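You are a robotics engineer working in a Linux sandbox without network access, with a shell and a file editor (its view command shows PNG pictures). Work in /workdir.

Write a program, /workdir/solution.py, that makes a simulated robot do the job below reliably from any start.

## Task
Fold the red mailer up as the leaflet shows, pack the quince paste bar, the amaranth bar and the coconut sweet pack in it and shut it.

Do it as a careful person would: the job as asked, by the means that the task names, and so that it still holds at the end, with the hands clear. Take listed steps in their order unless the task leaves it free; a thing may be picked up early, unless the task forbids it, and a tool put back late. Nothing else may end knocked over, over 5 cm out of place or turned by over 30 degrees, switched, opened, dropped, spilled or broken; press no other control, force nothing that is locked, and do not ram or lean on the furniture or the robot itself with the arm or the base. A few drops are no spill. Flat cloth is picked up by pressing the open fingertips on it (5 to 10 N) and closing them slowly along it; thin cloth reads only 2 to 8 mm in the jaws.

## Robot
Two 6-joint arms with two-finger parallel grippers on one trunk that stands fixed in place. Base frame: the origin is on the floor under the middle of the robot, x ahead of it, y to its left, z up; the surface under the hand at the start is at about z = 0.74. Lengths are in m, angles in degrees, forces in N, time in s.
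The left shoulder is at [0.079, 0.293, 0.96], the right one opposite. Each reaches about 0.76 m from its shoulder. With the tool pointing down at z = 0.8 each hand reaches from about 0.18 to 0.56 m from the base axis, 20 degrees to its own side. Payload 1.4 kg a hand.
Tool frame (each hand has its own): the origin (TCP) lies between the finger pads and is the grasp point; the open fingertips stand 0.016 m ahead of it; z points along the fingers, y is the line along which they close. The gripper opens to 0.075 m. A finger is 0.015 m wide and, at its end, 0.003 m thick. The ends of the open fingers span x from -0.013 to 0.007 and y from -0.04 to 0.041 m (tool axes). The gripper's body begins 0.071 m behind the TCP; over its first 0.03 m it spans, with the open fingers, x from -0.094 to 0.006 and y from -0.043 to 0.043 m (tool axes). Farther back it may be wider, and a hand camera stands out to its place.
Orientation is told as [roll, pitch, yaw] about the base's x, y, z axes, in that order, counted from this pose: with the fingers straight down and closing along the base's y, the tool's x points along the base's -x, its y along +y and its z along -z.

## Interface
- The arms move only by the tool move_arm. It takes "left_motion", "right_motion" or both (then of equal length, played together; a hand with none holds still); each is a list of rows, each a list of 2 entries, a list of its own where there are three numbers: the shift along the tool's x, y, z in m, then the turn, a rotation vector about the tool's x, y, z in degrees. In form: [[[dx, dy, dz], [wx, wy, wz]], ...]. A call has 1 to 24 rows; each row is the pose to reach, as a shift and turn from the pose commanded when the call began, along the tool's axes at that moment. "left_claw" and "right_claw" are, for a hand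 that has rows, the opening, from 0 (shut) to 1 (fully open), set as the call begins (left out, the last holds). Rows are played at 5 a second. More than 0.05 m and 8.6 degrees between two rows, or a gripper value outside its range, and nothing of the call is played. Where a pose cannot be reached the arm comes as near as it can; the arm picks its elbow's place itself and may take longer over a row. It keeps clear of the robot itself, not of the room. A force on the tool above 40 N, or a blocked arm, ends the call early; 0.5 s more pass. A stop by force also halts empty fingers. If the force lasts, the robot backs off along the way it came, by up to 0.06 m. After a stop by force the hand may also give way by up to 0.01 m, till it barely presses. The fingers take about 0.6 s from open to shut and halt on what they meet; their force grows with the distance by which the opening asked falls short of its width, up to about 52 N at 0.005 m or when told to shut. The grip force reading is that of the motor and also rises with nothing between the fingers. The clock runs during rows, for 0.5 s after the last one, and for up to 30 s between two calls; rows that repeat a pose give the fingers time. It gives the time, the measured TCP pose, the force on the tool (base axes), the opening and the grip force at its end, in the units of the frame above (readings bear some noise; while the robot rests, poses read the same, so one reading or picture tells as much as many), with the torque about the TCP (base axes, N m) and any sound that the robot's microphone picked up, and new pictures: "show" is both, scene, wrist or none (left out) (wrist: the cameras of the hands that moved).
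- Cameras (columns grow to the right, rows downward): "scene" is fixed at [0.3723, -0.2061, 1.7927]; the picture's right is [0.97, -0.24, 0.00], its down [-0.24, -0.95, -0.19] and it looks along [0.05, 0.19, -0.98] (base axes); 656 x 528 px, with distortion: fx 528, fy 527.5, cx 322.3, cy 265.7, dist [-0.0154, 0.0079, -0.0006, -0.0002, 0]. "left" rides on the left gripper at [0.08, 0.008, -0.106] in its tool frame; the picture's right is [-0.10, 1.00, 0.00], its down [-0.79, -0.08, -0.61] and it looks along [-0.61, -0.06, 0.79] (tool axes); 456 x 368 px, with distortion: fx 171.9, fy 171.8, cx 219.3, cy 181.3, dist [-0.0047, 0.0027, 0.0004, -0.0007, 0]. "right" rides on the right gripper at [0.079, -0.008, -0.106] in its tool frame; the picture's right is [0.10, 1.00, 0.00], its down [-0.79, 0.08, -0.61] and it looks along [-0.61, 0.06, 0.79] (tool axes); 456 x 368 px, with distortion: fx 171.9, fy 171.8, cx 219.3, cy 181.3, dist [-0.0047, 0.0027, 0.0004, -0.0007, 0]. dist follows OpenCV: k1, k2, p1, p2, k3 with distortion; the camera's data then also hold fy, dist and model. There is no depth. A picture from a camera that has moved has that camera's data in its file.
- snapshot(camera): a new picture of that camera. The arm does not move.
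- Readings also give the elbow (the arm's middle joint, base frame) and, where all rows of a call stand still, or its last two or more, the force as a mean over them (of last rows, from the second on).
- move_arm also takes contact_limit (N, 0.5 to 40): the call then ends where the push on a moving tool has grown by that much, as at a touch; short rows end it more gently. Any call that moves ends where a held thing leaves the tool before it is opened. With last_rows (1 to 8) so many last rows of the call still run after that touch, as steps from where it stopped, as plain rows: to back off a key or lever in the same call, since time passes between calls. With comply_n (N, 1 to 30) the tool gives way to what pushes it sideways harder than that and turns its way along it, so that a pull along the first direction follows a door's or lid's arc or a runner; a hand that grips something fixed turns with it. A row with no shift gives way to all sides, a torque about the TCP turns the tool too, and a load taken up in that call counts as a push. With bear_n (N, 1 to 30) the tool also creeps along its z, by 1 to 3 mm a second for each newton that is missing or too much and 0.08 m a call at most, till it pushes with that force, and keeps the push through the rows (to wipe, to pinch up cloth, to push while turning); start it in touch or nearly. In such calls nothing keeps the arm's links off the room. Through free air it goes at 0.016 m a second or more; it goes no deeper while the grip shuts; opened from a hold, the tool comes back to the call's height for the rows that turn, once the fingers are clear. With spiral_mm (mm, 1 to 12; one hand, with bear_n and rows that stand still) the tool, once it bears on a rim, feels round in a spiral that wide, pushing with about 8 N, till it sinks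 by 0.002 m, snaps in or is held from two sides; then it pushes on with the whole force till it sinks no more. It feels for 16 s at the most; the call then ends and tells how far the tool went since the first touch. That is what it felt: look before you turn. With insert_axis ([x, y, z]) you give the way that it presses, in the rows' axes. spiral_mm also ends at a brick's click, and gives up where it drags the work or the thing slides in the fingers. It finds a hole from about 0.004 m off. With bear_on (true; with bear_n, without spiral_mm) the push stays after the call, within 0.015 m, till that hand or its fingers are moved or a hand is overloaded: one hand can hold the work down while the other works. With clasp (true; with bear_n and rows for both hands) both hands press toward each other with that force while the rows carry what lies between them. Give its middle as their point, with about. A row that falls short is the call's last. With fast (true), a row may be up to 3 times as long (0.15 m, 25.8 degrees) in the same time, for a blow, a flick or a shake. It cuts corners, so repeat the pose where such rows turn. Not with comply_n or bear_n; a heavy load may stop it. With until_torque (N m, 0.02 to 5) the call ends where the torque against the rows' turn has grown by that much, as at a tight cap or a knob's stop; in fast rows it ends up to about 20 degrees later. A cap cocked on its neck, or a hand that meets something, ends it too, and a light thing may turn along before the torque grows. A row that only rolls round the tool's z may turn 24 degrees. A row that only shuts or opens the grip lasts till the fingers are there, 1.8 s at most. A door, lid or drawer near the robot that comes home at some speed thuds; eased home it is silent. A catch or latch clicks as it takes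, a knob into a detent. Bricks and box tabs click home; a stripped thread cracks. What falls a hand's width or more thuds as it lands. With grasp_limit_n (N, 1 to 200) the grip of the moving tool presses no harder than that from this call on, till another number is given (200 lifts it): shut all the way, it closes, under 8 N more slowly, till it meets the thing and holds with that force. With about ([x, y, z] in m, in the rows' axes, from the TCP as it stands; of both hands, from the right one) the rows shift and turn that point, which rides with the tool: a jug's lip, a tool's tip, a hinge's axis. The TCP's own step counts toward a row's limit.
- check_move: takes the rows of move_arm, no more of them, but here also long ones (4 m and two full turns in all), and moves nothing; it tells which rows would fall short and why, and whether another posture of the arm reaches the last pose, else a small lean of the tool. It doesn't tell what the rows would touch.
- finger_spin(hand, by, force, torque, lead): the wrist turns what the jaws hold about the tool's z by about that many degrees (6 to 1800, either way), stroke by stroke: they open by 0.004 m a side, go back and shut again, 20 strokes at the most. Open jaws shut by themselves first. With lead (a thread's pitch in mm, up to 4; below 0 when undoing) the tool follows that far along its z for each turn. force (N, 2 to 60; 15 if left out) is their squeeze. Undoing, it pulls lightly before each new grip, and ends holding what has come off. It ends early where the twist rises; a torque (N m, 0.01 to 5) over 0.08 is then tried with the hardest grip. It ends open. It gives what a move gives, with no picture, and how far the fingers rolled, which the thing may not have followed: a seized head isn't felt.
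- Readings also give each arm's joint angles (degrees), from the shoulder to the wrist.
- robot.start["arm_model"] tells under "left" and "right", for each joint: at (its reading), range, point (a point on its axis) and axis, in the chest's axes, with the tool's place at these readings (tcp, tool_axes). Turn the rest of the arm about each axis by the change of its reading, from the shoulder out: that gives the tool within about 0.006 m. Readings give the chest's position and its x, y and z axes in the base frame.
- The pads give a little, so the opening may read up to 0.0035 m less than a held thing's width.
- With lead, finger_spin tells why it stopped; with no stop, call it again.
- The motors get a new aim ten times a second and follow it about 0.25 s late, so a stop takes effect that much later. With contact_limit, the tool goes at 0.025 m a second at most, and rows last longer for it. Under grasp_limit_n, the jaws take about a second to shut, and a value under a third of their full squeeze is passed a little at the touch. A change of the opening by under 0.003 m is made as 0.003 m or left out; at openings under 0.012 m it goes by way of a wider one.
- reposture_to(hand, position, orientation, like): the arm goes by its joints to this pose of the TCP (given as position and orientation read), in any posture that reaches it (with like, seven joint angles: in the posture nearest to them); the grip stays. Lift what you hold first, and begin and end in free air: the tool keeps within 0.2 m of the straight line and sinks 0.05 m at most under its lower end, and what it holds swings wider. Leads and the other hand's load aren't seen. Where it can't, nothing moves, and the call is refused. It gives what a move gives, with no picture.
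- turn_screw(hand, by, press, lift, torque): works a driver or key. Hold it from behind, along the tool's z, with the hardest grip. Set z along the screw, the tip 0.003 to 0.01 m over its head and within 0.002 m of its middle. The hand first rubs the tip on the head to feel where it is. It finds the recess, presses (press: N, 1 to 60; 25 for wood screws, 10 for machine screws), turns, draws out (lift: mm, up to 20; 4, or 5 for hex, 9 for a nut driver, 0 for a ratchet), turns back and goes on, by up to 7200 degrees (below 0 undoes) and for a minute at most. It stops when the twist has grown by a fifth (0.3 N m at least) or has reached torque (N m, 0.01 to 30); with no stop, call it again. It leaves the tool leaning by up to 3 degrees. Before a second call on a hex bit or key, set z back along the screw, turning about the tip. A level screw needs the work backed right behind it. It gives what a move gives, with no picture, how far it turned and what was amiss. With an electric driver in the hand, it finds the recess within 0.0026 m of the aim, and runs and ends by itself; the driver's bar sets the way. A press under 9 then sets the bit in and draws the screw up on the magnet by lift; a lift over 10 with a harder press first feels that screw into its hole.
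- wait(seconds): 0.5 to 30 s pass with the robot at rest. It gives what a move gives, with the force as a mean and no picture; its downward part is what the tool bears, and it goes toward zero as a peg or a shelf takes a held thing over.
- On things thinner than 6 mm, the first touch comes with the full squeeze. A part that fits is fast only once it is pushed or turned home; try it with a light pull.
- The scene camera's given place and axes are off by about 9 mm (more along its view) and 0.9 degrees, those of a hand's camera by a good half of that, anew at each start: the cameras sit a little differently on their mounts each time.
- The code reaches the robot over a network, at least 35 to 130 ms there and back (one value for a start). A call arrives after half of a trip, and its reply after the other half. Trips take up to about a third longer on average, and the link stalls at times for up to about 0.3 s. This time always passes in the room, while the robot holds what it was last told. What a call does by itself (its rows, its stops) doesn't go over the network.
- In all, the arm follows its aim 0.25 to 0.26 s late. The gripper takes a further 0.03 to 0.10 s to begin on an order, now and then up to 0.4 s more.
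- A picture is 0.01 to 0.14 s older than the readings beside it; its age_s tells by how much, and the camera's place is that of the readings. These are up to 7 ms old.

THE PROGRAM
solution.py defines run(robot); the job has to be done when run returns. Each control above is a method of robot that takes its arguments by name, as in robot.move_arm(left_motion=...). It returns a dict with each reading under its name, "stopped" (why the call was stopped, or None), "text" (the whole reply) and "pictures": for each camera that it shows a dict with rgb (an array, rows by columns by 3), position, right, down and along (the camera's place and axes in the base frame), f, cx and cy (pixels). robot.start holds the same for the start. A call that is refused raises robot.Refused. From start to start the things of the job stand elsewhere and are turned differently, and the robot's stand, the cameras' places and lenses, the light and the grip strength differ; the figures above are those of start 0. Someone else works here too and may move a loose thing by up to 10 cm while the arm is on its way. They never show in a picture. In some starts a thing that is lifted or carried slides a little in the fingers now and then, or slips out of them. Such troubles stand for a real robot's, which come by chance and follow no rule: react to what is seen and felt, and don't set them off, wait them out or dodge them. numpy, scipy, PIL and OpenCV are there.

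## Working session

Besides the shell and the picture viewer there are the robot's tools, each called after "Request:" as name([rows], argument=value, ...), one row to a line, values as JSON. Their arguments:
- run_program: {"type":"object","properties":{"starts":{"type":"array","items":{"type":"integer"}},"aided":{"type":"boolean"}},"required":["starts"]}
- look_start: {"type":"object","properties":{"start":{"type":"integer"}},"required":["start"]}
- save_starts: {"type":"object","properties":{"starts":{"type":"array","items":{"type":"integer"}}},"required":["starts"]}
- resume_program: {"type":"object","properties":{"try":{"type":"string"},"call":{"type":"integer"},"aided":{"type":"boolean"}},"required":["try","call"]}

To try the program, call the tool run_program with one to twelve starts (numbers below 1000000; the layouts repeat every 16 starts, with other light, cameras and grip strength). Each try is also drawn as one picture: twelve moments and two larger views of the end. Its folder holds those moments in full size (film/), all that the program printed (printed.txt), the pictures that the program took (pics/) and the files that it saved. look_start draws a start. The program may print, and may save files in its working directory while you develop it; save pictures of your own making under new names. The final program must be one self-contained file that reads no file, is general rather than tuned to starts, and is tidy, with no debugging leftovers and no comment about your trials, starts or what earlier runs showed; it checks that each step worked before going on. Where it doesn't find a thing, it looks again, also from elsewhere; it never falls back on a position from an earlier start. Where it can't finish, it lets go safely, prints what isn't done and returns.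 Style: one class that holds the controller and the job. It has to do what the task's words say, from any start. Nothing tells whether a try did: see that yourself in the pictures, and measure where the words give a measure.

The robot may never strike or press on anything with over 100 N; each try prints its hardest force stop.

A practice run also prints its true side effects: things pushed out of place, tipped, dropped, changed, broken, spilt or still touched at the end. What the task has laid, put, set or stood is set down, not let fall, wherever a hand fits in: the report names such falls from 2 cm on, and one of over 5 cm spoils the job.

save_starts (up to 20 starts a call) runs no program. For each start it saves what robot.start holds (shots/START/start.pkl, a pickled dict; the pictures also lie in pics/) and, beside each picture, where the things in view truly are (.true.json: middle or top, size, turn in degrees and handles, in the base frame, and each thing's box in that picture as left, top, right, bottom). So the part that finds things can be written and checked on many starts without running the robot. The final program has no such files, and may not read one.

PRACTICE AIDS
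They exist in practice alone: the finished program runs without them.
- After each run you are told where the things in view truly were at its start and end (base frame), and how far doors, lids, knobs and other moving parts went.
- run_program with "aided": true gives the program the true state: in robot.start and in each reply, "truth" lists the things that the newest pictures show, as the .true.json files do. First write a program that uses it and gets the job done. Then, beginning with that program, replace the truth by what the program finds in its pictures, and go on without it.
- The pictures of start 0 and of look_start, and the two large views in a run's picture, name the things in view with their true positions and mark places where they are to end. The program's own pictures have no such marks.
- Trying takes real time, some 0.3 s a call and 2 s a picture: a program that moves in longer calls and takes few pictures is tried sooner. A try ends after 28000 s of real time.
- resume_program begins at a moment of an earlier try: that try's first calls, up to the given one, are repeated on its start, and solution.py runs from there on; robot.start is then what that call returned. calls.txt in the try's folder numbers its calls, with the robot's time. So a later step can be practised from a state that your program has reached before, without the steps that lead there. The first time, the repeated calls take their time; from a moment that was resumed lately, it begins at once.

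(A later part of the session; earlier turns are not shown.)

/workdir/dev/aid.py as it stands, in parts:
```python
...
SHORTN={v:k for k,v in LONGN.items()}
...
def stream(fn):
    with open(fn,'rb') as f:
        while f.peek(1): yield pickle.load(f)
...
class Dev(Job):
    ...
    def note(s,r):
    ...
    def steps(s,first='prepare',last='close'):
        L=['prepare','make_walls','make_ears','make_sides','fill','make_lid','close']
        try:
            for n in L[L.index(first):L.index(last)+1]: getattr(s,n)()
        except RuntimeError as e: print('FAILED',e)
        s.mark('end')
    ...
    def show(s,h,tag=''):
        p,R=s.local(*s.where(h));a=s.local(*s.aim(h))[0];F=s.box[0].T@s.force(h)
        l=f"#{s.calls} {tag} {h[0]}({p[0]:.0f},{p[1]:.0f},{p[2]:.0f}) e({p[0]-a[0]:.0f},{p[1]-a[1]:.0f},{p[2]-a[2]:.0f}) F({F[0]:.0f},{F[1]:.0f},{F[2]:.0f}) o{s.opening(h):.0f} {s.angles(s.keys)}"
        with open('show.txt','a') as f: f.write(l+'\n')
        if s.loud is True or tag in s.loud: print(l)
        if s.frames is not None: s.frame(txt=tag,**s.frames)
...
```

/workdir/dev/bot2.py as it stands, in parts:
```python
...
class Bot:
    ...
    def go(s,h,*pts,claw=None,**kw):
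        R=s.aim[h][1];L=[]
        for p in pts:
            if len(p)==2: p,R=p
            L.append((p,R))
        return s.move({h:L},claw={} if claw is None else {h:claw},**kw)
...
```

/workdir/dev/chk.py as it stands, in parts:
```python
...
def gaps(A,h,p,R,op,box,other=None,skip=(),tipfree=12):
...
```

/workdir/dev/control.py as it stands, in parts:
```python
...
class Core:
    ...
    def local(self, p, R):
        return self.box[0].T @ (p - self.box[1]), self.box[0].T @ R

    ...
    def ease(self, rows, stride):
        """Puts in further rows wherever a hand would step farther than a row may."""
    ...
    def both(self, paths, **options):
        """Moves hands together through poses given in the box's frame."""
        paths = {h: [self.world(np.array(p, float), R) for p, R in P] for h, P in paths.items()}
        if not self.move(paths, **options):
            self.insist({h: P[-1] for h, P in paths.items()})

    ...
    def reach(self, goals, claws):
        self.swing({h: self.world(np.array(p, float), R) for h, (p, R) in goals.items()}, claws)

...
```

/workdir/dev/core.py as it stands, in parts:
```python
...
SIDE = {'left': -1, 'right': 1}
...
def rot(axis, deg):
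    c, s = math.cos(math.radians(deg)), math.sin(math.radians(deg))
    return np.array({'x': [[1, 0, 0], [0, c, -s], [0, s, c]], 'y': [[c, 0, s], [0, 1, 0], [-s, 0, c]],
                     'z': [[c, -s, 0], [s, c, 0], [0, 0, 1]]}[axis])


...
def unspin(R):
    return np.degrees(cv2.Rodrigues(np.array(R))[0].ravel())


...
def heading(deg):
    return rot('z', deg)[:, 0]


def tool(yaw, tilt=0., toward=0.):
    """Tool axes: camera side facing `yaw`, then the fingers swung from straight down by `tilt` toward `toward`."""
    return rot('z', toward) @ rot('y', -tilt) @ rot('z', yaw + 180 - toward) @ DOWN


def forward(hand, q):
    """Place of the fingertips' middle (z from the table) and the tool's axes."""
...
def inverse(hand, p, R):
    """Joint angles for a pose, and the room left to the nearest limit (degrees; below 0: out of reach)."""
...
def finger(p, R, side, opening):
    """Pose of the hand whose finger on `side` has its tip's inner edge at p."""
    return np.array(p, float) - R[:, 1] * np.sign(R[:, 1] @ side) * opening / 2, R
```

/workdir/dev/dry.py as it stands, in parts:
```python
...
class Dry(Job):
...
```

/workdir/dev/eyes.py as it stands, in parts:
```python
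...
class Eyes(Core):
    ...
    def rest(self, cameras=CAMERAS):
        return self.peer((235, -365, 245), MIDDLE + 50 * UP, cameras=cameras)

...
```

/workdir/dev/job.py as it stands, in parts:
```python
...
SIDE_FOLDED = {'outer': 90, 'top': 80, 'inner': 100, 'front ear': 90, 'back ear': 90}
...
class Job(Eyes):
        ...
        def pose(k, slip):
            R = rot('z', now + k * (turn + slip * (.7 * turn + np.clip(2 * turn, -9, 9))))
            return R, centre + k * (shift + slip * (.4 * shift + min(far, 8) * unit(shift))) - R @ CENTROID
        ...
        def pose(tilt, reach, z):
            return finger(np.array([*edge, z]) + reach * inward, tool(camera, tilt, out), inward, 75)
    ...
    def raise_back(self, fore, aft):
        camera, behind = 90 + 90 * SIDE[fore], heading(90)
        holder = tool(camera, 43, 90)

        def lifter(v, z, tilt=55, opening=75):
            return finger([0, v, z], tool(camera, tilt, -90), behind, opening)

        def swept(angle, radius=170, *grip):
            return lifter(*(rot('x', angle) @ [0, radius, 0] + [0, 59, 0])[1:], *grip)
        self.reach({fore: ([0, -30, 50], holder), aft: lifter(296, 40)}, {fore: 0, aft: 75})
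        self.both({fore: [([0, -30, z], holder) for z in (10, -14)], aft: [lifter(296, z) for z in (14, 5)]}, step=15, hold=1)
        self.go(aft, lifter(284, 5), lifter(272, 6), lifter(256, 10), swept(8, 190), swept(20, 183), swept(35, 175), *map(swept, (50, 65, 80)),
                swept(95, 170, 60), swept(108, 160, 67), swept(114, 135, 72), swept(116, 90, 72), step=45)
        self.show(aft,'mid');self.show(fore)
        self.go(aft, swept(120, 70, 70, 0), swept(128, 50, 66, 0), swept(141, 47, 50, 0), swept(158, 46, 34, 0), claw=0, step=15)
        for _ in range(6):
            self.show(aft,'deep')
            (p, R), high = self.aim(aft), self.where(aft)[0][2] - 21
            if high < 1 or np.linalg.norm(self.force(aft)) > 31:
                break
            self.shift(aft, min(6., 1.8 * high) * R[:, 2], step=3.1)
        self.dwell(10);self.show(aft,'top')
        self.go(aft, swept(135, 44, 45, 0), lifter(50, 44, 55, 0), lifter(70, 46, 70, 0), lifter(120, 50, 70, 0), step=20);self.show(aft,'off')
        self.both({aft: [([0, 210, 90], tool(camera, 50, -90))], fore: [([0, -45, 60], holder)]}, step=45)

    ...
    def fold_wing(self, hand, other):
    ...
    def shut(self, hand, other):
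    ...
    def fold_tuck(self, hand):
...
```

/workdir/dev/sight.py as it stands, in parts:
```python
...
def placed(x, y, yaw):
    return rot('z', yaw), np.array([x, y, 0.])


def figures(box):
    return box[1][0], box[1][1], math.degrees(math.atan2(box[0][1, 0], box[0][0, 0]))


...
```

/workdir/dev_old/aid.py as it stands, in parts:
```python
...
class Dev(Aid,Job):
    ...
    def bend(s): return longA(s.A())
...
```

```bash
cd /workdir; sed -n '/pack the quince/,$p' runs/074_start4/log.txt | cut -c1-170; echo; sed -n '/start the flaps/,$p' runs/074_start5/log.txt | cut -c1-170; grep -v 'down\|press \|gripped\| set ' runs/074_start5/show.txt | cut -c1-150 | tail -42
```

```text
== pack the quince paste bar @208 t=320
look  [393.   8. -91.] err [0. 0. 0.] 0.82 0s
[ 46.  -4. -11.] qui 50,2,13 y-2 t0 | ama -390,232,9 y-34 t0 | coc 385,17,9 y-1 t0 | 
== pack the amaranth bar @221 t=344
ama [595. 412. 145.] err [-37.  17.   0.]
look  [393.   8. -91.] err [ 0. -0.  0.] 0.82 0s
look  [393.   8. -91.] err [0. 0. 0.] 0.81 0s
ama [617. 402. 148.] err [-14.   7.   3.]
look  [393.   8. -91.] err [ 0. -0.  0.] 0.82 0s
[-53.  12.   2.] qui 50,2,13 y-2 t0 | ama -53,15,12 y-0 t0 | coc 385,17,9 y-1 t0 | 
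== pack the coconut sweet pack @246 t=377
coc None truth [0.404, -0.378, 0.749]
look  [393.   8. -91.] err [0. 0. 0.] 0.81 0s
coc None truth [0.404, -0.378, 0.749]
look  [393.   8. -91.] err [0. 1. 0.] 0.81 0s
coc None truth [0.404, -0.378, 0.749]
look  [393.   8. -91.] err [1. 1. 0.] 0.80 0s
coc [ 408. -382.  176.] err [ 3. -5. -2.]
coc None truth [0.404, -0.378, 0.749]
look  [393.   8. -91.] err [ 0. -0.  0.] 0.82 0s
coc None truth [0.404, -0.378, 0.749]
look  [393.   8. -91.] err [1. 1. 0.] 0.80 0s
Stopped: could not pack the coconut sweet pack. Not done: pack the sweets; fold the wings and the tuck flap; shut the lid.
== end @298 t=418

== start the flaps @117 t=146
look F=7 T=5 [378. -50.  -5.] err [-0.  1. -0.] 0.93 1s
look F=19 T=4 [375. -46.  -5.] err [-1.  1. -0.] 0.94 1s
look F=19 T=23 [373. -52.  -5.] err [-1.  0. -0.] 0.93 1s
== raise the back wall @156 t=207
look B=25(22) L=84 T=-44(3) lbe=0 rbe=0 [374. -47.  -5.] err [-1. -0. -0.] 0.85 1s
look B=25 L=84 T=-44(3) lbe=0 rbe=0 [375. -42.  -5.] err [-1. -0. -0.] 0.84 1s
look B=25 L=84 T=-44(3) lbe=0 rbe=0 [375. -37.  -5.] err [-1. -0. -0.] 0.85 1s
Stopped: could not raise the back wall. Not done: raise the walls; fold the ears in; lock the sides; pack the sweets; fold the wings and the tuck flap; shut the lid.
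== end @202 t=303
#121 shut r(26,-78,0) e(-4,-6,12) F(3,-4,25) o72  |-0,1,0 r0,-0,0
#122 rolled r(27,-60,13) e(-3,-4,11) F(5,5,9) o25 F=7 |-1,-2,0 r0,-0,-0
#127 shut l(25,246,1) e(-5,6,13) F(2,5,25) o72 F=7 |-2,1,1 r-0,-0,-0
#128 rolled l(28,231,19) e(-2,7,16) F(5,-3,14) o50 F=7 T=5 |-2,1,1 r-0,-0,-0
#137 shut r(25,-79,0) e(-5,-6,12) F(3,-3,25) o72 F=6 T=5 |0,0,0 r0,0,0
#138 rolled r(26,-62,14) e(-4,-6,11) F(5,5,9) o26 F=19 T=5 |-0,2,1 r0,0,0
#143 shut l(24,250,1) e(-6,11,13) F(2,3,26) o68 F=19 |-1,6,1 r-0,0,0
#144 rolled l(27,234,18) e(-3,10,15) F(-0,1,9) o44 F=19 T=4 |-1,6,0 r-0,-0,0
#153 shut l(24,246,0) e(-6,6,12) F(2,5,25) o70 F=19 T=6 |0,-0,1 r-0,0,0
#154 rolled l(26,237,21) e(-4,13,19) F(4,2,12) o57 F=19 T=49 |-0,-4,1 r-0,0,0
#162 mid l(-3,4,125) e(-3,-4,8) F(0,-1,5) o75 B=30 F=19 L=122 T=24 |2,3,0 r-0,0,0
#162  r(-3,-20,1) e(-3,10,15) F(-1,-2,11) o0 B=30 F=19 L=122 T=24 |2,3,0 r-0,0,0
#163 deep l(-4,3,35) e(-4,-14,17) F(-3,3,11) o0 B=51 F=19 L=137 T=-53 lw=-4 rw=-4 |2,3,0 r0,0,0
#164 deep l(-4,-1,30) e(-4,-14,17) F(-2,2,10) o0 B=56 F=19 L=138 T=-63 lw=-4 rw=-4 |2,3,0 r-0,0,0
#165 deep l(-3,-4,25) e(-3,-14,17) F(-2,2,8) o0 B=59 F=19 L=138 T=-70 lw=-5 rw=-5 |2,3,0 r-0,0,0
#166 deep l(-3,-9,19) e(-3,-15,17) F(-1,0,8) o0 B=62 F=19 L=138 T=-76 lw=-6 rw=-6 |2,3,0 r0,0,0
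#167 top l(-3,-9,19) e(-3,-15,16) F(-0,-0,8) o0 B=62 F=19 L=138 T=-77 lw=-6 rw=-6 |2,3,0 r0,0,0
#168 off l(-3,118,51) e(-3,-2,1) F(3,0,-3) o0 B=25 F=19 L=85 T=-44 lw=-1 rw=-1 |2,5,0 r0,0,0
#176 mid l(-2,6,121) e(-2,-2,4) F(0,-0,1) o75 B=40 F=19 L=116 T=-39 lw=-1 rw=-1 |1,4,0 r-0,0,0
#176  r(-3,-20,1) e(-3,10,15) F(-1,-3,10) o0 B=40 F=19 L=116 T=-39 lw=-1 rw=-1 |1,4,0 r-0,0,0
#177 deep l(-3,5,30) e(-3,-12,13) F(3,-0,5) o0 B=58 F=19 L=137 T=-67 lw=-2 rw=-2 |2,4,0 r0,0,0
#178 deep l(-3,1,26) e(-3,-12,14) F(-2,0,7) o0 B=60 F=19 L=137 T=-72 lw=-4 rw=-4 |2,4,0 r-0,0,0
#179 deep l(-3,-3,22) e(-3,-13,14) F(-2,1,8) o0 B=63 F=19 L=138 T=-77 lw=-4 rw=-4 |2,4,0 r0,0,0
#180 top l(-3,-3,21) e(-3,-13,14) F(-1,0,7) o0 B=63 F=19 L=138 T=-77 lw=-5 rw=-5 |2,4,0 r0,0,0
#181 off l(-3,118,51) e(-3,-2,1) F(-2,-1,1) o0 B=25 F=19 L=85 T=-44 lw=-1 rw=-1 |1,5,0 r-0,0,0
#189 mid l(-2,6,119) e(-2,-2,3) F(-0,-0,2) o75 B=40 F=19 L=116 T=-39 lw=-1 rw=-1 |2,4,0 r-0,0,0
#189  r(-3,-20,1) e(-3,10,15) F(0,-3,11) o0 B=40 F=19 L=116 T=-39 lw=-1 rw=-1 |2,4,0 r-0,0,0
#190 deep l(-3,5,30) e(-3,-11,12) F(-3,1,7) o0 B=58 F=19 L=137 T=-67 lw=-2 rw=-2 |2,4,0 r0,0,0
#191 deep l(-3,2,26) e(-3,-11,13) F(2,-1,7) o0 B=61 F=19 L=137 T=-72 lw=-4 rw=-4 |2,4,0 r-0,0,0
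#192 deep l(-3,-3,21) e(-3,-13,14) F(-3,2,8) o0 B=63 F=19 L=138 T=-77 lw=-5 rw=-5 |2,4,0 r-0,0,0
#193 top l(-2,-3,21) e(-2,-13,14) F(-2,1,7) o0 B=63 F=19 L=138 T=-77 lw=-5 rw=-5 |2,4,0 r-0,0,0
#194 off l(-2,118,52) e(-2,-2,2) F(-0,-1,-1) o0 B=25 F=19 L=85 T=-44 lw=-1 rw=-1 |2,6,0 r-0,0,0
```

```bash
cd /workdir; grep -h ' mid ' runs/0{69,71,74}*/show.txt | cut -c1-110 | head -8; cat > solution.py <<'E'
import sys
sys.path.insert(0,'/workdir/dev')
from aid import *
def run(robot):
    b=Dev(robot);b.loud=True;b.keys=('B','L','T');fore,aft='right','left'
    camera, behind = 90 + 90 * SIDE[fore], heading(90)
    holder = tool(camera, 43, 90)
    def lifter(v, z, tilt=55, opening=75):
        return finger([0, v, z], tool(camera, tilt, -90), behind, opening)
    def swept(angle, radius=170, *grip):
        return lifter(*(rot('x', angle) @ [0, radius, 0] + [0, 59, 0])[1:], *grip)
    b.reach({fore: ([0, -30, 50], holder), aft: lifter(296, 40)}, {fore: 0, aft: 75})
    b.both({fore: [([0, -30, z], holder) for z in (10, -14)], aft: [lifter(296, z) for z in (14, 5)]}, step=15, hold=1)
    for p in (lifter(284, 5), lifter(272, 6), lifter(256, 10), swept(8, 190),swept(14,187), swept(20, 183),swept(27,179), swept(35, 175), *map(swept, (50, 65))):
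        b.go(aft,p,step=45);b.note(robot.snapshot(camera='scene'));b.show(aft)
E
```

```text
#190 mid r(2,6,121) e(2,-2,5) F(-0,2,5) o75 B=117 F=12 L=10 T=11 |-0,4,0 r-0,0,0
#138 mid r(2,5,122) e(2,-3,5) F(2,1,4) o75 B=116 F=14 L=10 T=12 |-0,4,0 r0,-0,0
#164 mid r(1,4,122) e(1,-4,5) F(3,1,3) o74 B=119 F=14 L=9 T=16 |1,7,0 r-0,0,0
#142 mid r(-0,7,125) e(-0,-1,9) F(-1,1,4) o75 B=110 F=19 L=23 T=13 |-1,4,0 r-0,0,-0
#91 mid r(1,7,127) e(1,-1,10) F(-1,-0,4) o74 B=109 F=12 L=25 T=18 |-0,3,0 r-0,-0,0
#162 mid l(-3,4,125) e(-3,-4,8) F(0,-1,5) o75 B=30 F=19 L=122 T=24 |2,3,0 r-0,0,0
#176 mid l(-2,6,121) e(-2,-2,4) F(0,-0,1) o75 B=40 F=19 L=116 T=-39 lw=-1 rw=-1 |1,4,0 r-0,0,0
#189 mid l(-2,6,119) e(-2,-2,3) F(-0,-0,2) o75 B=40 F=19 L=116 T=-39 lw=-1 rw=-1 |2,4,0 r-0,0,0
```

Request:
resume_program(try="074_start5", call=156, aided=true)

```text
start 5: the program ran to its end; ended at 220 s after 22 calls; force stops 0; side effects: sweets box is still touched; sweets box lid is still touched; sweets box flap is still touched; picture: runs/075_start5/film.png
truly, at the start (base frame, m): red mailer middle [0.453, 0.074, 0.741], turned 69.0 degrees; quince paste bar middle [0.362, 0.413, 0.75], turned 158.0 degrees; red mailer inside top [0.45, 0.075, 0.743], turned 69.0 degrees; amaranth bar middle [0.476, 0.407, 0.749], turned 61.0 degrees; coconut sweet pack middle [0.346, -0.312, 0.749], turned -16.0 degrees; red mailer left back ear middle [0.33, -0.009, 0.741], turned to 0.0 degrees (shut 90.0, open 0.0); red mailer right lid wing middle [0.327, 0.237, 0.741], turned to 0.0 degrees (shut 90.0, open 0.0); red mailer left inner wall middle [0.386, -0.106, 0.741], turned to 0.0 degrees (shut 90.0, open 0.0); red mailer left wall top middle [0.397, -0.076, 0.741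], turned to 0.0 degrees (shut 90.0, open 0.0); red mailer left outer wall middle [0.408, -0.046, 0.741], turned to -0.0 degrees (shut 90.0, open 0.0); red mailer left lid wing middle [0.251, 0.034, 0.741], turned to 0.0 degrees (shut 90.0, open 0.0); red mailer right back ear middle [0.415, 0.217, 0.741], turned to 0.0 degrees (shut 90.0, open 0.0); red mailer tuck flap middle [0.212, 0.164, 0.741], turned to -0.0 degrees (shut 90.0, open 0.0); red mailer lid middle [0.29, 0.135, 0.741], turned to -0.0 degrees (shut 90.0, open 0.0); red mailer left front ear middle [0.492, -0.07, 0.741], turned to -0.0 degrees (shut 90.0, open 0.0); red mailer back wall middle [0.371, 0.105, 0.741], turned to -0.0 degrees (shut 90.0, open 0.0)
truly, at the end (base frame, m): red mailer middle [0.374, -0.049, 0.741], turned -5.0 degrees; quince paste bar middle [0.362, 0.413, 0.75], turned 158.0 degrees; red mailer inside top [0.374, -0.045, 0.743], turned -5.0 degrees; amaranth bar middle [0.476, 0.407, 0.749], turned 61.0 degrees; red mailer tuck flap middle [0.384, 0.073, 0.914], turned to 24.3 degrees (shut 90.0, open 0.0); red mailer front wall middle [0.366, -0.135, 0.751], turned to 18.7 degrees (shut 90.0, open 0.0); red mailer lid middle [0.383, 0.067, 0.834], turned to 40.1 degrees (shut 90.0, open 0.0); red mailer back wall middle [0.381, 0.032, 0.76], turned to 38.1 degrees (shut 90.0, open 0.0); red mailer left front ear middle [0.246, -0.124, 0.75], turned to 0.3 degrees (shut 90.0, open 0.0); red mailer left outer wall middle [0.246, -0.038, 0.742], turned to 0.1 degrees (shut 90.0, open 0.0); red mailer right front ear middle [0.487, -0.144, 0.751], turned to 0.4 degrees (shut 90.0, open 0.0); red mailer right outer wall middle [0.501, -0.06, 0.742], turned to 0.1 degrees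 (shut 90.0, open 0.0); red mailer left lid wing middle [0.276, 0.076, 0.835], turned to 0.5 degrees (shut 90.0, open 0.0); red mailer right lid wing middle [0.491, 0.058, 0.835], turned to 0.3 degrees (shut 90.0, open 0.0); red mailer left wall top middle [0.214, -0.036, 0.742], turned to 0.2 degrees (shut 90.0, open 0.0); red mailer left back ear middle [0.26, 0.042, 0.759], turned to 0.4 degrees (shut 90.0, open 0.0)
truly, parts that move: red mailer left back ear turns from 90 (shut) to 0 (open) degrees: 0 at the start, 0 to 0.5 on the way, 0.4 at the end; red mailer right lid wing turns from 90 (shut) to 0 (open) degrees: 0 at the start, 0 to 0.4 on the way, 0.3 at the end; red mailer left inner wall turns from 90 (shut) to 0 (open) degrees: 0 at the start, 0 to 0.3 on the way, 0.2 at the end; red mailer left wall top turns from 90 (shut) to 0 (open) degrees: 0 at the start, 0 to 0.5 on the way, 0.2 at the end; red mailer left outer wall turns from 90 (shut) to 0 (open) degrees: -0 at the start, -0 to 0.2 on the way, 0.1 at the end; red mailer left lid wing turns from 90 (shut) to 0 (open) degrees: 0 at the start, 0 to 0.5 on the way, 0.5 at the end; red mailer right back ear turns from 90 (shut) to 0 (open) degrees: 0 at the start, 0 to 0.4 on the way, 0.3 at the end; red mailer tuck flap turns from 90 (shut) to 0 (open) degrees: -0 at the start, -0.1 to 49.4 on the way, 24.3 at the end
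resumed 0.4 156
#160  l(-3,261,35) e(-3,-1,-1) F(2,2,-2) o75 B=0 L=-0 T=23 |2,3,0 r-0,0,0
#162  l(-3,249,37) e(-3,-1,-0) F(4,3,-3) o75 B=0 L=-0 T=23 |2,3,0 r-0,0,0
#164  l(-2,234,39) e(-2,-0,-2) F(2,1,-1) o75 B=0 L=1 T=24 |2,3,0 r0,0,0
#166  l(-2,227,55) e(-2,1,-2) F(2,1,-2) o75 B=4 L=3 T=24 |2,3,0 r0,0,0
#168  l(-1,220,73) e(-1,1,-3) F(3,2,-3) o75 B=8 L=6 T=25 |2,3,0 r-0,0,0
#170  l(-1,211,90) e(-1,1,-3) F(3,3,-2) o75 B=12 L=9 T=25 |2,3,0 r-0,0,0
#172  l(-1,200,106) e(-1,3,-6) F(4,3,-1) o75 B=16 L=13 T=25 |2,3,0 r0,0,0
#174  l(-1,185,126) e(-1,4,-6) F(3,4,-2) o75 B=25 L=13 T=24 |2,3,0 r-0,0,0
#176  l(-1,150,158) e(-1,3,-3) F(1,3,-0) o75 B=27 L=34 T=24 |2,3,0 r0,0,0
#178  l(-1,110,182) e(-1,1,-3) F(6,1,-1) o75 B=38 L=40 T=24 |2,3,0 r-0,0,0
```

```bash
cd /workdir; python - <<'E'
def sub(fn,pairs):
    s=open(fn).read()
    for a,b in pairs:
        assert s.count(a)==1,(fn,a,s.count(a));s=s.replace(a,b)
    open(fn,'w').write(s)
s=open('dev/job.py').read()
old=s[s.index("        self.go(aft, lifter(284, 5), lifter(272, 6)"):s.index("        self.show(aft,'mid')")]
sub('dev/job.py',[(old,'''        self.go(aft, lifter(284, 5), lifter(272, 6), lifter(256, 10), swept(8, 190, 60), swept(13, 170, 70), swept(22, 152, 72), step=45);self.show(aft,'in')
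        self.go(aft, *[swept(a, 150, min(72, 102 - a), 24) for a in range(22, 107, 14)], claw=24, step=45);self.show(aft,'swept')
        self.go(aft, swept(106, 160, -4), swept(104, 168, 35), swept(106, 165, 67), swept(114, 135, 72), swept(116, 90, 72), claw=75, step=45)
''')])
E
cd dev; for a in "388 -55 0" "388 55 180" "415 -55 5" "415 55 175"; do python dry.py $a make_walls | tr '\n' ';' ; echo; done; cd ..; cat > solution.py <<'E'
import sys
sys.path.insert(0,'/workdir/dev')
from aid import *
def run(robot):
    b=Dev(robot);b.loud=('in','swept','mid','top','off');b.keys=('B','L','T','F');b.steps('make_walls','make_walls')
E
```

```text
start the flaps;raise the back wall;    move raise_back 141 l-room:1([44 60 33 84 92 44]);    move raise_back 142 l-room:-1([45 60 30 82 88 45]);raise the front wall;    move raise_front 162 l-room:0([ 51  49  32  86 101  50]);    move raise_front 164 r-hand:1(fin+1/body);    move raise_front 167 r-hand:10(fin+1/fin-1);    move raise_front 170 l-room:1([ 51  43  34  84 100  48]);32 219;
start the flaps;raise the back wall;    move raise_back 141 r-room:1([44 60 33 84 92 44]);    move raise_back 142 r-room:-1([45 60 30 82 88 45]);raise the front wall;    move raise_front 162 r-room:0([ 51  49  32  86 101  50]);    move raise_front 164 l-hand:1(fin-1/body);    move raise_front 167 l-hand:10(fin-1/fin+1);    move raise_front 170 r-room:1([ 51  43  34  84 100  48]);32 219;
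start the flaps;    move nip 79 r-room:1([ 34  79  34  82 118  33]);    move nip 82 r-room:0([ 34  77  32  85 118  33]);raise the back wall;    move raise_back 141 l-room:0([39 60 32 84 88 44]);    move raise_back 142 l-room:-1([41 61 29 79 83 46]);raise the front wall;    move raise_front 162 l-room:-1([ 49  51  29  83 101  51]);    move raise_front 164 r-hand:1(fin+1/body);    move raise_front 167 r-hand:10(fin+1/fin-1);    move raise_front 170 l-room:1([ 49  50  33  81 101  51]);32 224;
start the flaps;    move nip 79 l-room:1([ 34  79  34  82 118  33]);    move nip 82 l-room:0([ 34  77  32  85 118  33]);raise the back wall;    move raise_back 141 r-room:0([39 60 32 84 88 44]);    move raise_back 142 r-room:-1([41 61 29 79 83 46]);raise the front wall;    move raise_front 162 r-room:-1([ 49  51  29  83 101  51]);    move raise_front 164 l-hand:1(fin-1/body);    move raise_front 167 l-hand:10(fin-1/fin+1);    move raise_front 170 r-room:1([ 49  50  33  81 101  51]);32 224;
```

Request:
resume_program(try="074_start5", call=156, aided=true)

```text
start 5: the program ran to its end; ended at 316 s after 49 calls; force stops 0; side effects: none; picture: runs/076_start5/film.png
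truly, at the start (base frame, m): red mailer middle [0.453, 0.074, 0.741], turned 69.0 degrees; quince paste bar middle [0.362, 0.413, 0.75], turned 158.0 degrees; red mailer inside top [0.45, 0.075, 0.743], turned 69.0 degrees; amaranth bar middle [0.476, 0.407, 0.749], turned 61.0 degrees; coconut sweet pack middle [0.346, -0.312, 0.749], turned -16.0 degrees; red mailer left back ear middle [0.33, -0.009, 0.741], turned to 0.0 degrees (shut 90.0, open 0.0); red mailer right lid wing middle [0.327, 0.237, 0.741], turned to 0.0 degrees (shut 90.0, open 0.0); red mailer left inner wall middle [0.386, -0.106, 0.741], turned to 0.0 degrees (shut 90.0, open 0.0); red mailer left wall top middle [0.397, -0.076, 0.741], turned to 0.0 degrees (shut 90.0, open 0.0); red mailer left outer wall middle [0.408, -0.046, 0.741], turned to -0.0 degrees (shut 90.0, open 0.0); red mailer left lid wing middle [0.251, 0.034, 0.741], turned to 0.0 degrees (shut 90.0, open 0.0); red mailer right back ear middle [0.415, 0.217, 0.741], turned to 0.0 degrees (shut 90.0, open 0.0); red mailer tuck flap middle [0.212, 0.164, 0.741], turned to -0.0 degrees (shut 90.0, open 0.0); red mailer lid middle [0.29, 0.135, 0.741], turned to -0.0 degrees (shut 90.0, open 0.0); red mailer left front ear middle [0.492, -0.07, 0.741], turned to -0.0 degrees (shut 90.0, open 0.0); red mailer back wall middle [0.371, 0.105, 0.741], turned to -0.0 degrees (shut 90.0, open 0.0)
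truly, at the end (base frame, m): red mailer middle [0.366, -0.122, 0.741], turned -5.0 degrees; quince paste bar middle [0.362, 0.413, 0.75], turned 158.0 degrees; red mailer inside top [0.367, -0.118, 0.743], turned -5.0 degrees; amaranth bar middle [0.476, 0.407, 0.749], turned 61.0 degrees; coconut sweet pack middle [0.413, -0.375, 0.749], turned -89.0 degrees; red mailer tuck flap middle [0.373, -0.044, 0.897], turned to -44.8 degrees (shut 90.0, open 0.0); red mailer left front ear middle [0.239, -0.197, 0.75], turned to 0.2 degrees (shut 90.0, open 0.0); red mailer front wall middle [0.359, -0.208, 0.751], turned to 18.3 degrees (shut 90.0, open 0.0); red mailer left lid wing middle [0.266, -0.024, 0.822], turned to -1.3 degrees (shut 90.0, open 0.0); red mailer left outer wall middle [0.239, -0.111, 0.742], turned to 0.4 degrees (shut 90.0, open 0.0); red mailer lid middle [0.374, -0.033, 0.821], turned to 85.4 degrees (shut 90.0, open 0.0); red mailer left wall top middle [0.207, -0.108, 0.742], turned to -0.1 degrees (shut 90.0, open 0.0); red mailer left inner wall middle [0.175, -0.106, 0.742], turned to 0.0 degrees (shut 90.0, open 0.0); red mailer right front ear middle [0.48, -0.217, 0.75], turned to 0.3 degrees (shut 90.0, open 0.0); red mailer left back ear middle [0.253, -0.028, 0.754], turned to 0.5 degrees (shut 90.0, open 0.0); red mailer back wall middle [0.374, -0.037, 0.755], turned to 26.6 degrees (shut 90.0, open 0.0)
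truly, parts that move: red mailer left back ear turns from 90 (shut) to 0 (open) degrees: 0 at the start, 0 to 0.5 on the way, 0.5 at the end; red mailer right lid wing turns from 90 (shut) to 0 (open) degrees: 0 at the start, -9.4 to 0.4 on the way, -1.3 at the end; red mailer left inner wall turns from 90 (shut) to 0 (open) degrees: 0 at the start, 0 to 0.2 on the way, 0 at the end; red mailer left wall top turns from 90 (shut) to 0 (open) degrees: 0 at the start, -0.1 to 0.2 on the way, -0.1 at the end; red mailer left outer wall turns from 90 (shut) to 0 (open) degrees: -0 at the start, -0 to 2.1 on the way, 0.4 at the end; red mailer left lid wing turns from 90 (shut) to 0 (open) degrees: 0 at the start, -9.4 to 0.5 on the way, -1.3 at the end; red mailer right back ear turns from 90 (shut) to 0 (open) degrees: 0 at the start, 0 to 0.5 on the way, 0.5 at the end; red mailer tuck flap turns from 90 (shut) to 0 (open) degrees: -0 at the start, -78.7 to 24.2 on the way, -44.8 at the end
resumed 0.4 156
== raise the back wall @156 t=207
#159 in l(-4,193,84) e(-4,4,-9) F(2,10,-2) o75 B=10 F=19 L=10 T=24 |2,-20,0 r-0,-0,1
   ># 160 stopped in row 12 (left hand): the held thing left the tool; the commanded pose is now the measured one
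#161 swept l(-2,7,143) e(-2,2,0) F(5,-4,4) o24 B=24 F=18 L=72 T=15 |-0,-80,0 r-0,0,0
#162 mid l(-1,1,122) e(-1,-7,5) F(-3,0,3) o74 B=12 F=18 L=104 T=19 |-0,-80,6 r-6,-0,0
#166 top l(-3,3,29) e(-3,-7,22) F(0,21,30) o0 B=12 F=18 L=136 T=-9 |1,-81,13 r-13,-0,1
#167 off l(-1,112,46) e(-1,-8,-4) F(0,-1,-2) o0 B=12 F=18 L=80 T=0 |1,-81,13 r-13,-0,1
look B=14 L=79 lbe=0 rbe=0 [ 365. -136.   -4.] err [ 0.  0. -0.] 0.94 1s
#175 in l(-0,189,92) e(-0,1,-1) F(3,1,-3) o75 B=14 F=18 L=78 T=0 |0,4,0 r-0,-0,0
#176 swept l(-0,8,144) e(-0,2,0) F(-6,7,-1) o24 B=21 F=18 L=109 T=5 |0,4,0 r-0,-0,0
#177 mid l(1,8,120) e(1,-0,4) F(-0,0,3) o75 B=20 F=18 L=130 T=6 |0,4,0 r-0,-0,0
#183 top l(1,-10,19) e(1,-15,19) F(-2,1,9) o0 B=60 F=18 L=139 T=-74 |-0,5,0 r-0,0,0
#184 off l(-0,121,49) e(-0,1,-1) F(1,0,3) o0 B=25 F=18 L=85 T=-42 |-0,7,0 r-0,-0,-0
look B=25(22) L=85 T=-42(-12) lbe=0 rbe=0 [ 366. -129.   -5.] err [-0.  0. -0.] 0.88 0s
#192 in l(-2,190,91) e(-2,1,-1) F(3,1,-2) o75 B=26 F=18 L=85 T=-42 |1,3,0 r-0,0,0
#193 swept l(1,7,143) e(1,2,-1) F(-7,6,-1) o24 B=43 F=18 L=106 T=-35 |1,3,0 r-0,0,-0
#194 mid l(1,8,119) e(1,-0,3) F(-2,0,3) o75 B=36 F=18 L=119 T=-34 |1,3,0 r-0,0,-0
#199 top l(2,-7,20) e(2,-13,17) F(-1,0,9) o0 B=62 F=18 L=139 T=-79 |1,3,0 r-0,0,0
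#200 off l(-0,121,48) e(-0,1,-2) F(1,0,-2) o0 B=27 F=18 L=86 T=-45 |0,6,0 r-0,0,-0
look B=27(23) L=85(88) T=-45(-36) lbe=0 rbe=0 [ 366. -122.   -5.] err [ 0. -1. -0.] 0.96 0s
FAILED could not raise the back wall
== end @202 t=315
```

```bash
cd /workdir; python - <<'E'
s=open('dev/job.py').read()
old=s[s.index("        self.go(aft, lifter(284, 5), lifter(272, 6)"):s.index("        self.show(aft,'mid')")]
s=s.replace(old,'''        self.go(aft, lifter(284, 5), lifter(272, 6), lifter(258, 10), swept(8, 197), swept(22, 196), swept(38, 194), step=45);self.show(aft,'in')
        self.go(aft, swept(20, 197, 60), lifter(254, 11, 70), lifter(206, 11, 72), swept(22, 150, 72), step=45);self.show(aft,'in')
        self.go(aft, *[swept(a, 150, min(72, 102 - a), 24) for a in range(22, 107, 14)], claw=24, step=45);self.show(aft,'swept')
        self.go(aft, swept(106, 156, -4), swept(104, 159, 35), swept(106, 157, 67), swept(114, 135, 72), swept(116, 90, 72), claw=75, step=45)
''')
open('dev/job.py','w').write(s)
E
cd dev; for a in "415 55 175"; do python dry.py $a make_walls | tr '\n' ';' ; echo; done
```

```text
start the flaps;    move nip 79 l-room:1([ 34  79  34  82 118  33]);    move nip 82 l-room:0([ 34  77  32  85 118  33]);raise the back wall;    move raise_back 142 r-room:0([39 60 32 84 88 44]);    move raise_back 143 r-room:-0([43 61 31 79 92 47]);raise the front wall;    move raise_front 163 r-room:-1([ 49  51  29  83 101  51]);    move raise_front 165 l-hand:1(fin-1/body);    move raise_front 168 l-hand:10(fin-1/fin+1);    move raise_front 171 r-room:1([ 49  50  33  81 101  51]);33 233;
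```

Request:
resume_program(try="074_start5", call=156, aided=true)

```text
start 5: the program ran to its end; ended at 272 s after 31 calls; force stops 0; side effects: none; picture: runs/077_start5/film.png
truly, at the start (base frame, m): red mailer middle [0.453, 0.074, 0.741], turned 69.0 degrees; quince paste bar middle [0.362, 0.413, 0.75], turned 158.0 degrees; red mailer inside top [0.45, 0.075, 0.743], turned 69.0 degrees; amaranth bar middle [0.476, 0.407, 0.749], turned 61.0 degrees; coconut sweet pack middle [0.346, -0.312, 0.749], turned -16.0 degrees; red mailer left back ear middle [0.33, -0.009, 0.741], turned to 0.0 degrees (shut 90.0, open 0.0); red mailer right lid wing middle [0.327, 0.237, 0.741], turned to 0.0 degrees (shut 90.0, open 0.0); red mailer left inner wall middle [0.386, -0.106, 0.741], turned to 0.0 degrees (shut 90.0, open 0.0); red mailer left wall top middle [0.397, -0.076, 0.741], turned to 0.0 degrees (shut 90.0, open 0.0); red mailer left outer wall middle [0.408, -0.046, 0.741], turned to -0.0 degrees (shut 90.0, open 0.0); red mailer left lid wing middle [0.251, 0.034, 0.741], turned to 0.0 degrees (shut 90.0, open 0.0); red mailer right back ear middle [0.415, 0.217, 0.741], turned to 0.0 degrees (shut 90.0, open 0.0); red mailer tuck flap middle [0.212, 0.164, 0.741], turned to -0.0 degrees (shut 90.0, open 0.0); red mailer lid middle [0.29, 0.135, 0.741], turned to -0.0 degrees (shut 90.0, open 0.0); red mailer left front ear middle [0.492, -0.07, 0.741], turned to -0.0 degrees (shut 90.0, open 0.0); red mailer back wall middle [0.371, 0.105, 0.741], turned to -0.0 degrees (shut 90.0, open 0.0)
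truly, at the end (base frame, m): red mailer middle [0.374, -0.05, 0.741], turned -5.0 degrees; quince paste bar middle [0.362, 0.413, 0.75], turned 158.0 degrees; amaranth bar middle [0.476, 0.407, 0.749], turned 61.0 degrees; coconut sweet pack middle [0.413, -0.375, 0.749], turned -89.0 degrees; red mailer tuck flap middle [0.38, 0.015, 0.938], turned to 17.8 degrees (shut 90.0, open 0.0); red mailer left front ear middle [0.247, -0.102, 0.769], turned to -0.3 degrees (shut 90.0, open 0.0); red mailer left lid wing middle [0.272, 0.021, 0.857], turned to 0.4 degrees (shut 90.0, open 0.0); red mailer front wall middle [0.368, -0.113, 0.77], turned to 81.0 degrees (shut 90.0, open 0.0); red mailer lid middle [0.379, 0.011, 0.856], turned to -14.3 degrees (shut 90.0, open 0.0); red mailer left back ear middle [0.268, 0.035, 0.771], turned to -45.0 degrees (shut 90.0, open 0.0); red mailer right front ear middle [0.488, -0.124, 0.769], turned to -0.3 degrees (shut 90.0, open 0.0); red mailer left outer wall middle [0.247, -0.038, 0.742], turned to 0.0 degrees (shut 90.0, open 0.0); red mailer left wall top middle [0.215, -0.035, 0.742], turned to 0.2 degrees (shut 90.0, open 0.0); red mailer back wall middle [0.379, 0.006, 0.771], turned to 96.1 degrees (shut 90.0, open 0.0); red mailer left inner wall middle [0.183, -0.032, 0.742], turned to 0.2 degrees (shut 90.0, open 0.0); red mailer right lid wing middle [0.487, 0.001, 0.857], turned to 0.3 degrees (shut 90.0, open 0.0)
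truly, parts that move: red mailer left back ear turns from 90 (shut) to 0 (open) degrees: 0 at the start, -78.9 to 0.4 on the way, -45 at the end; red mailer right lid wing turns from 90 (shut) to 0 (open) degrees: 0 at the start, 0 to 0.4 on the way, 0.3 at the end; red mailer left inner wall turns from 90 (shut) to 0 (open) degrees: 0 at the start, 0 to 0.2 on the way, 0.2 at the end; red mailer left wall top turns from 90 (shut) to 0 (open) degrees: 0 at the start, 0 to 0.2 on the way, 0.2 at the end; red mailer left outer wall turns from 90 (shut) to 0 (open) degrees: -0 at the start, -0 to 0.2 on the way, 0 at the end; red mailer left lid wing turns from 90 (shut) to 0 (open) degrees: 0 at the start, 0 to 0.5 on the way, 0.4 at the end; red mailer right back ear turns from 90 (shut) to 0 (open) degrees: 0 at the start, -78.9 to 0 on the way, -45 at the end; red mailer tuck flap turns from 90 (shut) to 0 (open) degrees: -0 at the start, -0 to 25.1 on the way, 17.8 at the end
resumed 0.0 156
== raise the back wall @156 t=207
#159 in l(-3,192,145) e(-3,2,-5) F(1,3,-4) o75 B=25 F=19 L=14 T=25 |2,3,1 r0,-0,0
#160 in l(-3,186,88) e(-3,-0,-4) F(2,1,-4) o75 B=18 F=19 L=5 T=20 |2,2,0 r0,0,-0
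#161 swept l(-3,15,147) e(-3,9,3) F(3,1,1) o24 B=100 F=19 L=5 T=8 |2,2,0 r0,0,-0
#162 mid l(-3,5,122) e(-3,-3,5) F(-4,0,4) o75 B=118 F=19 L=6 T=18 |2,2,0 r-0,0,-0
#167 top l(-5,5,21) e(-5,-3,17) F(-1,14,20) o0 B=161 F=19 L=-32 T=18 |2,2,0 r-0,-0,-0
#168 off l(-3,119,51) e(-3,-1,1) F(2,1,-2) o0 B=96 F=19 L=-14 T=18 |2,2,0 r0,0,-0
look B=96 L=-14 lbe=-45 rbe=-45 [374. -50.  -5.] err [-0. -0. -0.] 0.96 1s
== raise the front wall @170 t=244
#181 top r(-32,-23,31) e(-4,-3,-0) F(-0,-9,5) o0 B=96 F=141 L=-14 T=18 |0,1,0 r-0,0,0
look F=81 [374. -50.  -5.] err [-0. -1. -0.] 0.95 0s
== end @184 t=272
```

```bash
cd /workdir; grep -n 'shut:' runs/074_start8/moves.txt | head -9 | cut -c1-170; grep -A8 '#34[4-9]' runs/074_start8/show.txt | cut -c1-62 | head -12; cd dev; cat > /tmp/t.py <<'E'
import sys;sys.path.insert(0,'/workdir/dev')
from dry import *
class D2(Dry):
    def play(s,rows,claws=None,again=3,**o):
        ok=Dry.play(s,rows,claws,**o);A={SHORTN[k]:a for k,a in s.bend.items()}
        g=chk.gaps(A,'right',*s.local(*s.sent['right']),round(s.op['right']),s.box,('left',*s.local(*s.sent['left']),round(s.op['left'])),skip=geo.PAN)
        print(s.n,round(g['hand'][0]),g['hand'][1],end='; ');return ok
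for a in ((398,-7,-93),(380,0,-89),(400,0,-90)):
    b=D2(placed(*a));b.bend.update(back=89,front=89,lid=40,tuck=44,**{f'{h} {k}':a for h in HANDS for k,a in dict(SIDE_FOLDED,wing=90).items()})
    b.shut('right','left');print()
E
python /tmp/t.py
```

```text
248:  346 shut:309 l e[ 2 -1  2] dq[ 0.1  0.3 -0.9  0.9 -0.2  0.1] F[ 0 -1  1] r e[ 1 -1  1] dq[ 0.2 -0.2  0.   0.3  0.3  0. ] F[-2  1  1]
249:  347 shut:310 r e[2 1 0] dq[-0.1 -0.2  0.3 -0.2  0.3 -0.4] F[ 3 -2  3]
250:  348 shut:311 l e[ 3  0 13] dq[-0.3 -1.2 -0.   1.  -1.6  0.6] F[-5 -2 15]
251:  349 shut:312 r e[  2 -16   9] dq[ 2.1 -2.4  0.8  2.8  1.   2.2] F[ 1 -2  1]
252:  350 shut:313 r e[  2 -30  14] dq[ 4.  -4.1  1.9  4.2  1.9  4.1] F[ 1 -2  1]
259:  362 shut:309 l e[0 1 3] dq[-0.2  0.  -0.7  0.6 -0.4 -0.1] F[0 0 1] r e[ 2 -1  1] dq[-0.1 -0.5  0.3  0.   0.1  0.1] F[ 3 -2  0]
260:  363 shut:310 r e[1 2 5] dq[-0.2 -0.5 -0.4  0.6  0.2 -0.1] F[ 4 -1  0]
261:  364 shut:311 l e[ 1  0 13] dq[-0.3 -0.5 -1.4  2.2 -1.4  0.5] F[-5 -1 14]
262:  365 shut:312 r e[  1 -17  14] dq[ 2.2 -2.8 -0.1  4.2  0.9  2.6] F[ 0 -2  2]
#347 down r(7,-50,131) e(2,1,0) F(3,-2,3) o41 B=91 F=90 L=56 T
#348 stop l(-9,66,4) e(3,-0,13) F(-5,-2,15) o0 B=91 F=90 L=56 
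#349 90 r(8,-48,125) e(0,0,0) F(1,-2,1) o41 B=91 F=90 L=57 T=5
#363 down r(6,-50,135) e(1,2,5) F(4,-1,-0) o39 B=91 F=90 L=55 
#364 stop l(-11,66,4) e(1,-0,13) F(-5,-1,14) o0 B=91 F=90 L=54
#365 90 r(6,-49,130) e(0,0,0) F(0,-2,2) o40 B=91 F=90 L=55 T=5
#379 down r(5,-52,130) e(-1,-1,-0) F(-2,-0,1) o40 B=91 F=90 L=
#380 stop l(-9,66,13) e(0,0,0) F(-1,-4,2) o0 B=91 F=90 L=57 T=
#381 90 r(5,-52,129) e(0,0,0) F(1,-1,1) o39 B=91 F=90 L=57 T=4
    swing shut 311 l-room:2([  9  65  42  86  53 -82])
1 249 fin-1/body; 2 151 fin-1/body;     move shut 313 l-room:-0([ 24  75  30  77  51 -63])
3 48 fin-1/arm; 4 45 body/arm; 5 41 body/arm; 6 49 body/arm; 7 65 body/arm; 8 54 fin-1/arm;     move shut 320 l-room:-0([ 25  75  30  73  51 -60])
9 166 body/arm; 
1 250 fin-1/body; 2 153 fin-1/body; 3 73 body/arm; 4 69 body/arm; 5 60 fin-1/body; 6 69 fin-1/body; 7 75 fin-1/body; 8 79 fin-1/arm; 9 179 fin-1/body; 
    swing shut 311 l-room:3([  7  63  46  85  53 -81])
1 250 fin-1/body; 2 153 fin-1/body;     move shut 313 l-room:-1([ 25  76  29  76  50 -59])
3 58 fin-1/arm; 4 54 body/arm; 5 50 body/arm; 6 59 body/arm; 7 75 fin-1/body; 8 64 fin-1/arm;     move shut 320 l-room:-0([ 20  74  30  81  51 -66])
9 174 body/arm; 
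```

```bash
cd /workdir; grep -c . runs/074_start8/calls.txt; ls runs/074_start8/film; python - <<'E'
import pickle,sys
sys.path.insert(0,'/workdir/dev')
from aid import *
for r in ('074_start8','074_start6','071_start10','069_start0'):
    d=list(stream(f'/workdir/runs/{r}/ckpt.pkl'))[-1][3];print(r,d['offset'],d['stand'],d['gauge'])
E
```

```text
396
00_0s.png
01_39s.png
02_63s.png
03_98s.png
04_132s.png
05_209s.png
06_278s.png
07_371s.png
08_410s.png
09_491s.png
10_536s.png
11_598s.png
074_start8 {'left': array([-0.1, -0.2,  0.1, -1.3,  0.4,  2.8]), 'right': array([ 0.1, -0.3,  0.2,  2.8,  1.9,  0.7])} {'left': array([-5.5,  2.1, -1.9]), 'right': array([12.4,  4. , -5.3])} [ 1.2  1.5 -0.1]
074_start6 {'left': array([-0.7, -0.7,  0.9,  5.3, -1.4,  1.9]), 'right': array([-0.2, -0.4,  0.8, -0.2,  1.2,  1.6])} {'left': array([27.4,  1.2, -6.4]), 'right': array([ 2.4,  5.7, -1. ])} [2.2 1.4 0.1]
071_start10 {'left': array([-0.5, -0.2,  0.6,  0.1,  0.4, -2.8]), 'right': array([-0.7, -0. ,  0.1,  2. , -2. , -2.7])} {'left': array([ 2.6, -5.7, -1.1]), 'right': array([10.3, -1.4, -4.9])} [ 1.3 -0.9  0. ]
069_start0 {'left': array([ 0.1, -0.2,  0.1,  1. ,  1.8, -0.5]), 'right': array([ 0.1, -0.2,  0.8,  2.9,  2. ,  1.9])} {'left': array([ 5. , -3.1, -4.5]), 'right': array([16.1,  1.7, -2.4])} [1.7 0.4 0. ]
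```

```bash
cd /workdir/dev; cat > /tmp/t.py <<'E'
import sys,io,contextlib;sys.path.insert(0,'/workdir/dev')
from dry import *
I=(np.eye(3),np.zeros(3))
class D2(Dry):
    def play(s,rows,claws=None,again=3,**o):
        rows=s.ease(rows,2.9 if o.get('fast') else 1.);s.op.update({h:c for h,c in (claws or {}).items() if c is not None})
        import traceback;st=[f for f in traceback.extract_stack() if f.filename.endswith(('job.py','eyes.py')) and f.name not in('<lambda>','achieve')][-1]
        for row in zip(*rows.values()):
            s.sent.update({h:forward(h,q) for h,q in zip(rows,row)})
            for h,q in zip(rows,row): s.room[st.name]=min(s.room.get(st.name,99),inverse(h,*s.sent[h])[1])
        g=chk.gaps({},'right',*s.sent['right'],round(s.op['right']),I,('left',*s.sent['left'],round(s.op['left'])),skip=geo.PAN)
        s.gap[st.name]=min(s.gap.get(st.name,(999,)),(round(g['hand'][0]),g['hand'][1],st.lineno));return True
    def solve(s,h,pose):
        q=Dry.solve(s,h,pose);s.lean=max(s.lean,np.linalg.norm(unspin(forward(h,q+s.offset[h])[1]@pose[1].T)));return q
def mk(a,**k):
    b=D2(placed(*a));b.gap={};b.room={};b.lean=0;b.bend.update(back=89,front=89,**{f'{h} {k}':a for h in HANDS for k,a in dict(SIDE_FOLDED).items()});b.bend.update(k);return b
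if __name__=='__main__':
  for r in ('074_start8','074_start6','071_start10','069_start0'):
    d=list(stream(f'/workdir/runs/{r}/ckpt.pkl'))[-1][3];b=mk(figures(d['box']),lid=40,tuck=44);b.offset,b.stand=d['offset'],d['stand'];b.shut('right','left');print(r,np.round(figures(d['box'])),b.gap['shut'])
  for x in (388,415):
   for y,yaw in ((0,-90),(0,-80),(0,-70),(25,-90),(25,-80)):
    b=mk((x,y,yaw),lid=-13,tuck=10);o=[]
    for f in (lambda:b.fold_wing('right','left'),lambda:b.fold_wing('left','right'),lambda:b.fold_tuck('right'),lambda:(b.bend.update(lid=40,tuck=44),b.shut('right','left'))):
        b.lean=0;b.gap={};b.rest(());f();o.append((min(g[0] for g in b.gap.values()),round(b.lean)))
    print(x,y,yaw,o)
E
python /tmp/t.py
```

```text
074_start8 [398.  -5. -92.] (37, 'fin-1/arm', 315)
074_start6 [382.   1. -89.] (42, 'fin-1/body', 315)
071_start10 [393.   9. -90.] (50, 'body/arm', 315)
069_start0 [361.  -4. -85.] (66, 'fin-1/body', 315)
388 0 -90 [(104, 1), (104, 1), (309, 0), (56, 0)]
388 0 -80 [(104, 10), (104, 10), (314, 5), (60, 0)]
388 0 -70 [(102, 20), (103, 18), (302, 14), (60, 0)]
388 25 -90 [(104, 2), (104, 2), (286, 0), (54, 1)]
388 25 -80 [(104, 8), (104, 8), (291, 3), (60, 0)]
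415 0 -90 [(104, 3), (104, 3), (319, 0), (40, 5)]
415 0 -80 [(104, 13), (103, 13), (326, 7), (60, 0)]Traceback (most recent call last):
  File "/tmp/t.py", line 24, in <module>
    b.lean=0;b.gap={};b.rest(());f();o.append((min(g[0] for g in b.gap.values()),round(b.lean)))
                                 ~^^
  File "/tmp/t.py", line 23, in <lambda>
    for f in (lambda:b.fold_wing('right','left'),lambda:b.fold_wing('left','right'),lambda:b.fold_tuck('right'),lambda:(b.bend.update(lid=40,tuck=44),b.shut('right','left'))):
                     ~~~~~~~~~~~^^^^^^^^^^^^^^^^
  File "/workdir/dev/job.py", line 271, in fold_wing
    self.reach({other: holder(110, 48), hand: at(175, -26)}, {h: 48 for h in HANDS})
    ~~~~~~~~~~^^^^^^^^^^^^^^^^^^^^^^^^^^^^^^^^^^^^^^^^^^^^^^^^^^^^^^^^^^^^^^^^^^^^^^
  File "/workdir/dev/control.py", line 157, in reach
    self.swing({h: self.world(np.array(p, float), R) for h, (p, R) in goals.items()}, claws)
    ~~~~~~~~~~^^^^^^^^^^^^^^^^^^^^^^^^^^^^^^^^^^^^^^^^^^^^^^^^^^^^^^^^^^^^^^^^^^^^^^^^^^^^^^
  File "/workdir/dev/control.py", line 146, in swing
    ends = {h: (inverse(h, *self.sent[h])[0], self.solve(h, pose)) for h, pose in goals.items()}
                                              ~~~~~~~~~~^^^^^^^^^
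  File "/tmp/t.py", line 14, in solve
    q=Dry.solve(s,h,pose);s.lean=max(s.lean,np.linalg.norm(unspin(forward(h,q+s.offset[h])[1]@pose[1].T)));return q
  File "/workdir/dev/control.py", line 71, in solve
    raise RuntimeError(f'the {hand} hand cannot reach {p.round()}')
RuntimeError: the right hand cannot reach [ 590. -122.  106.]
```

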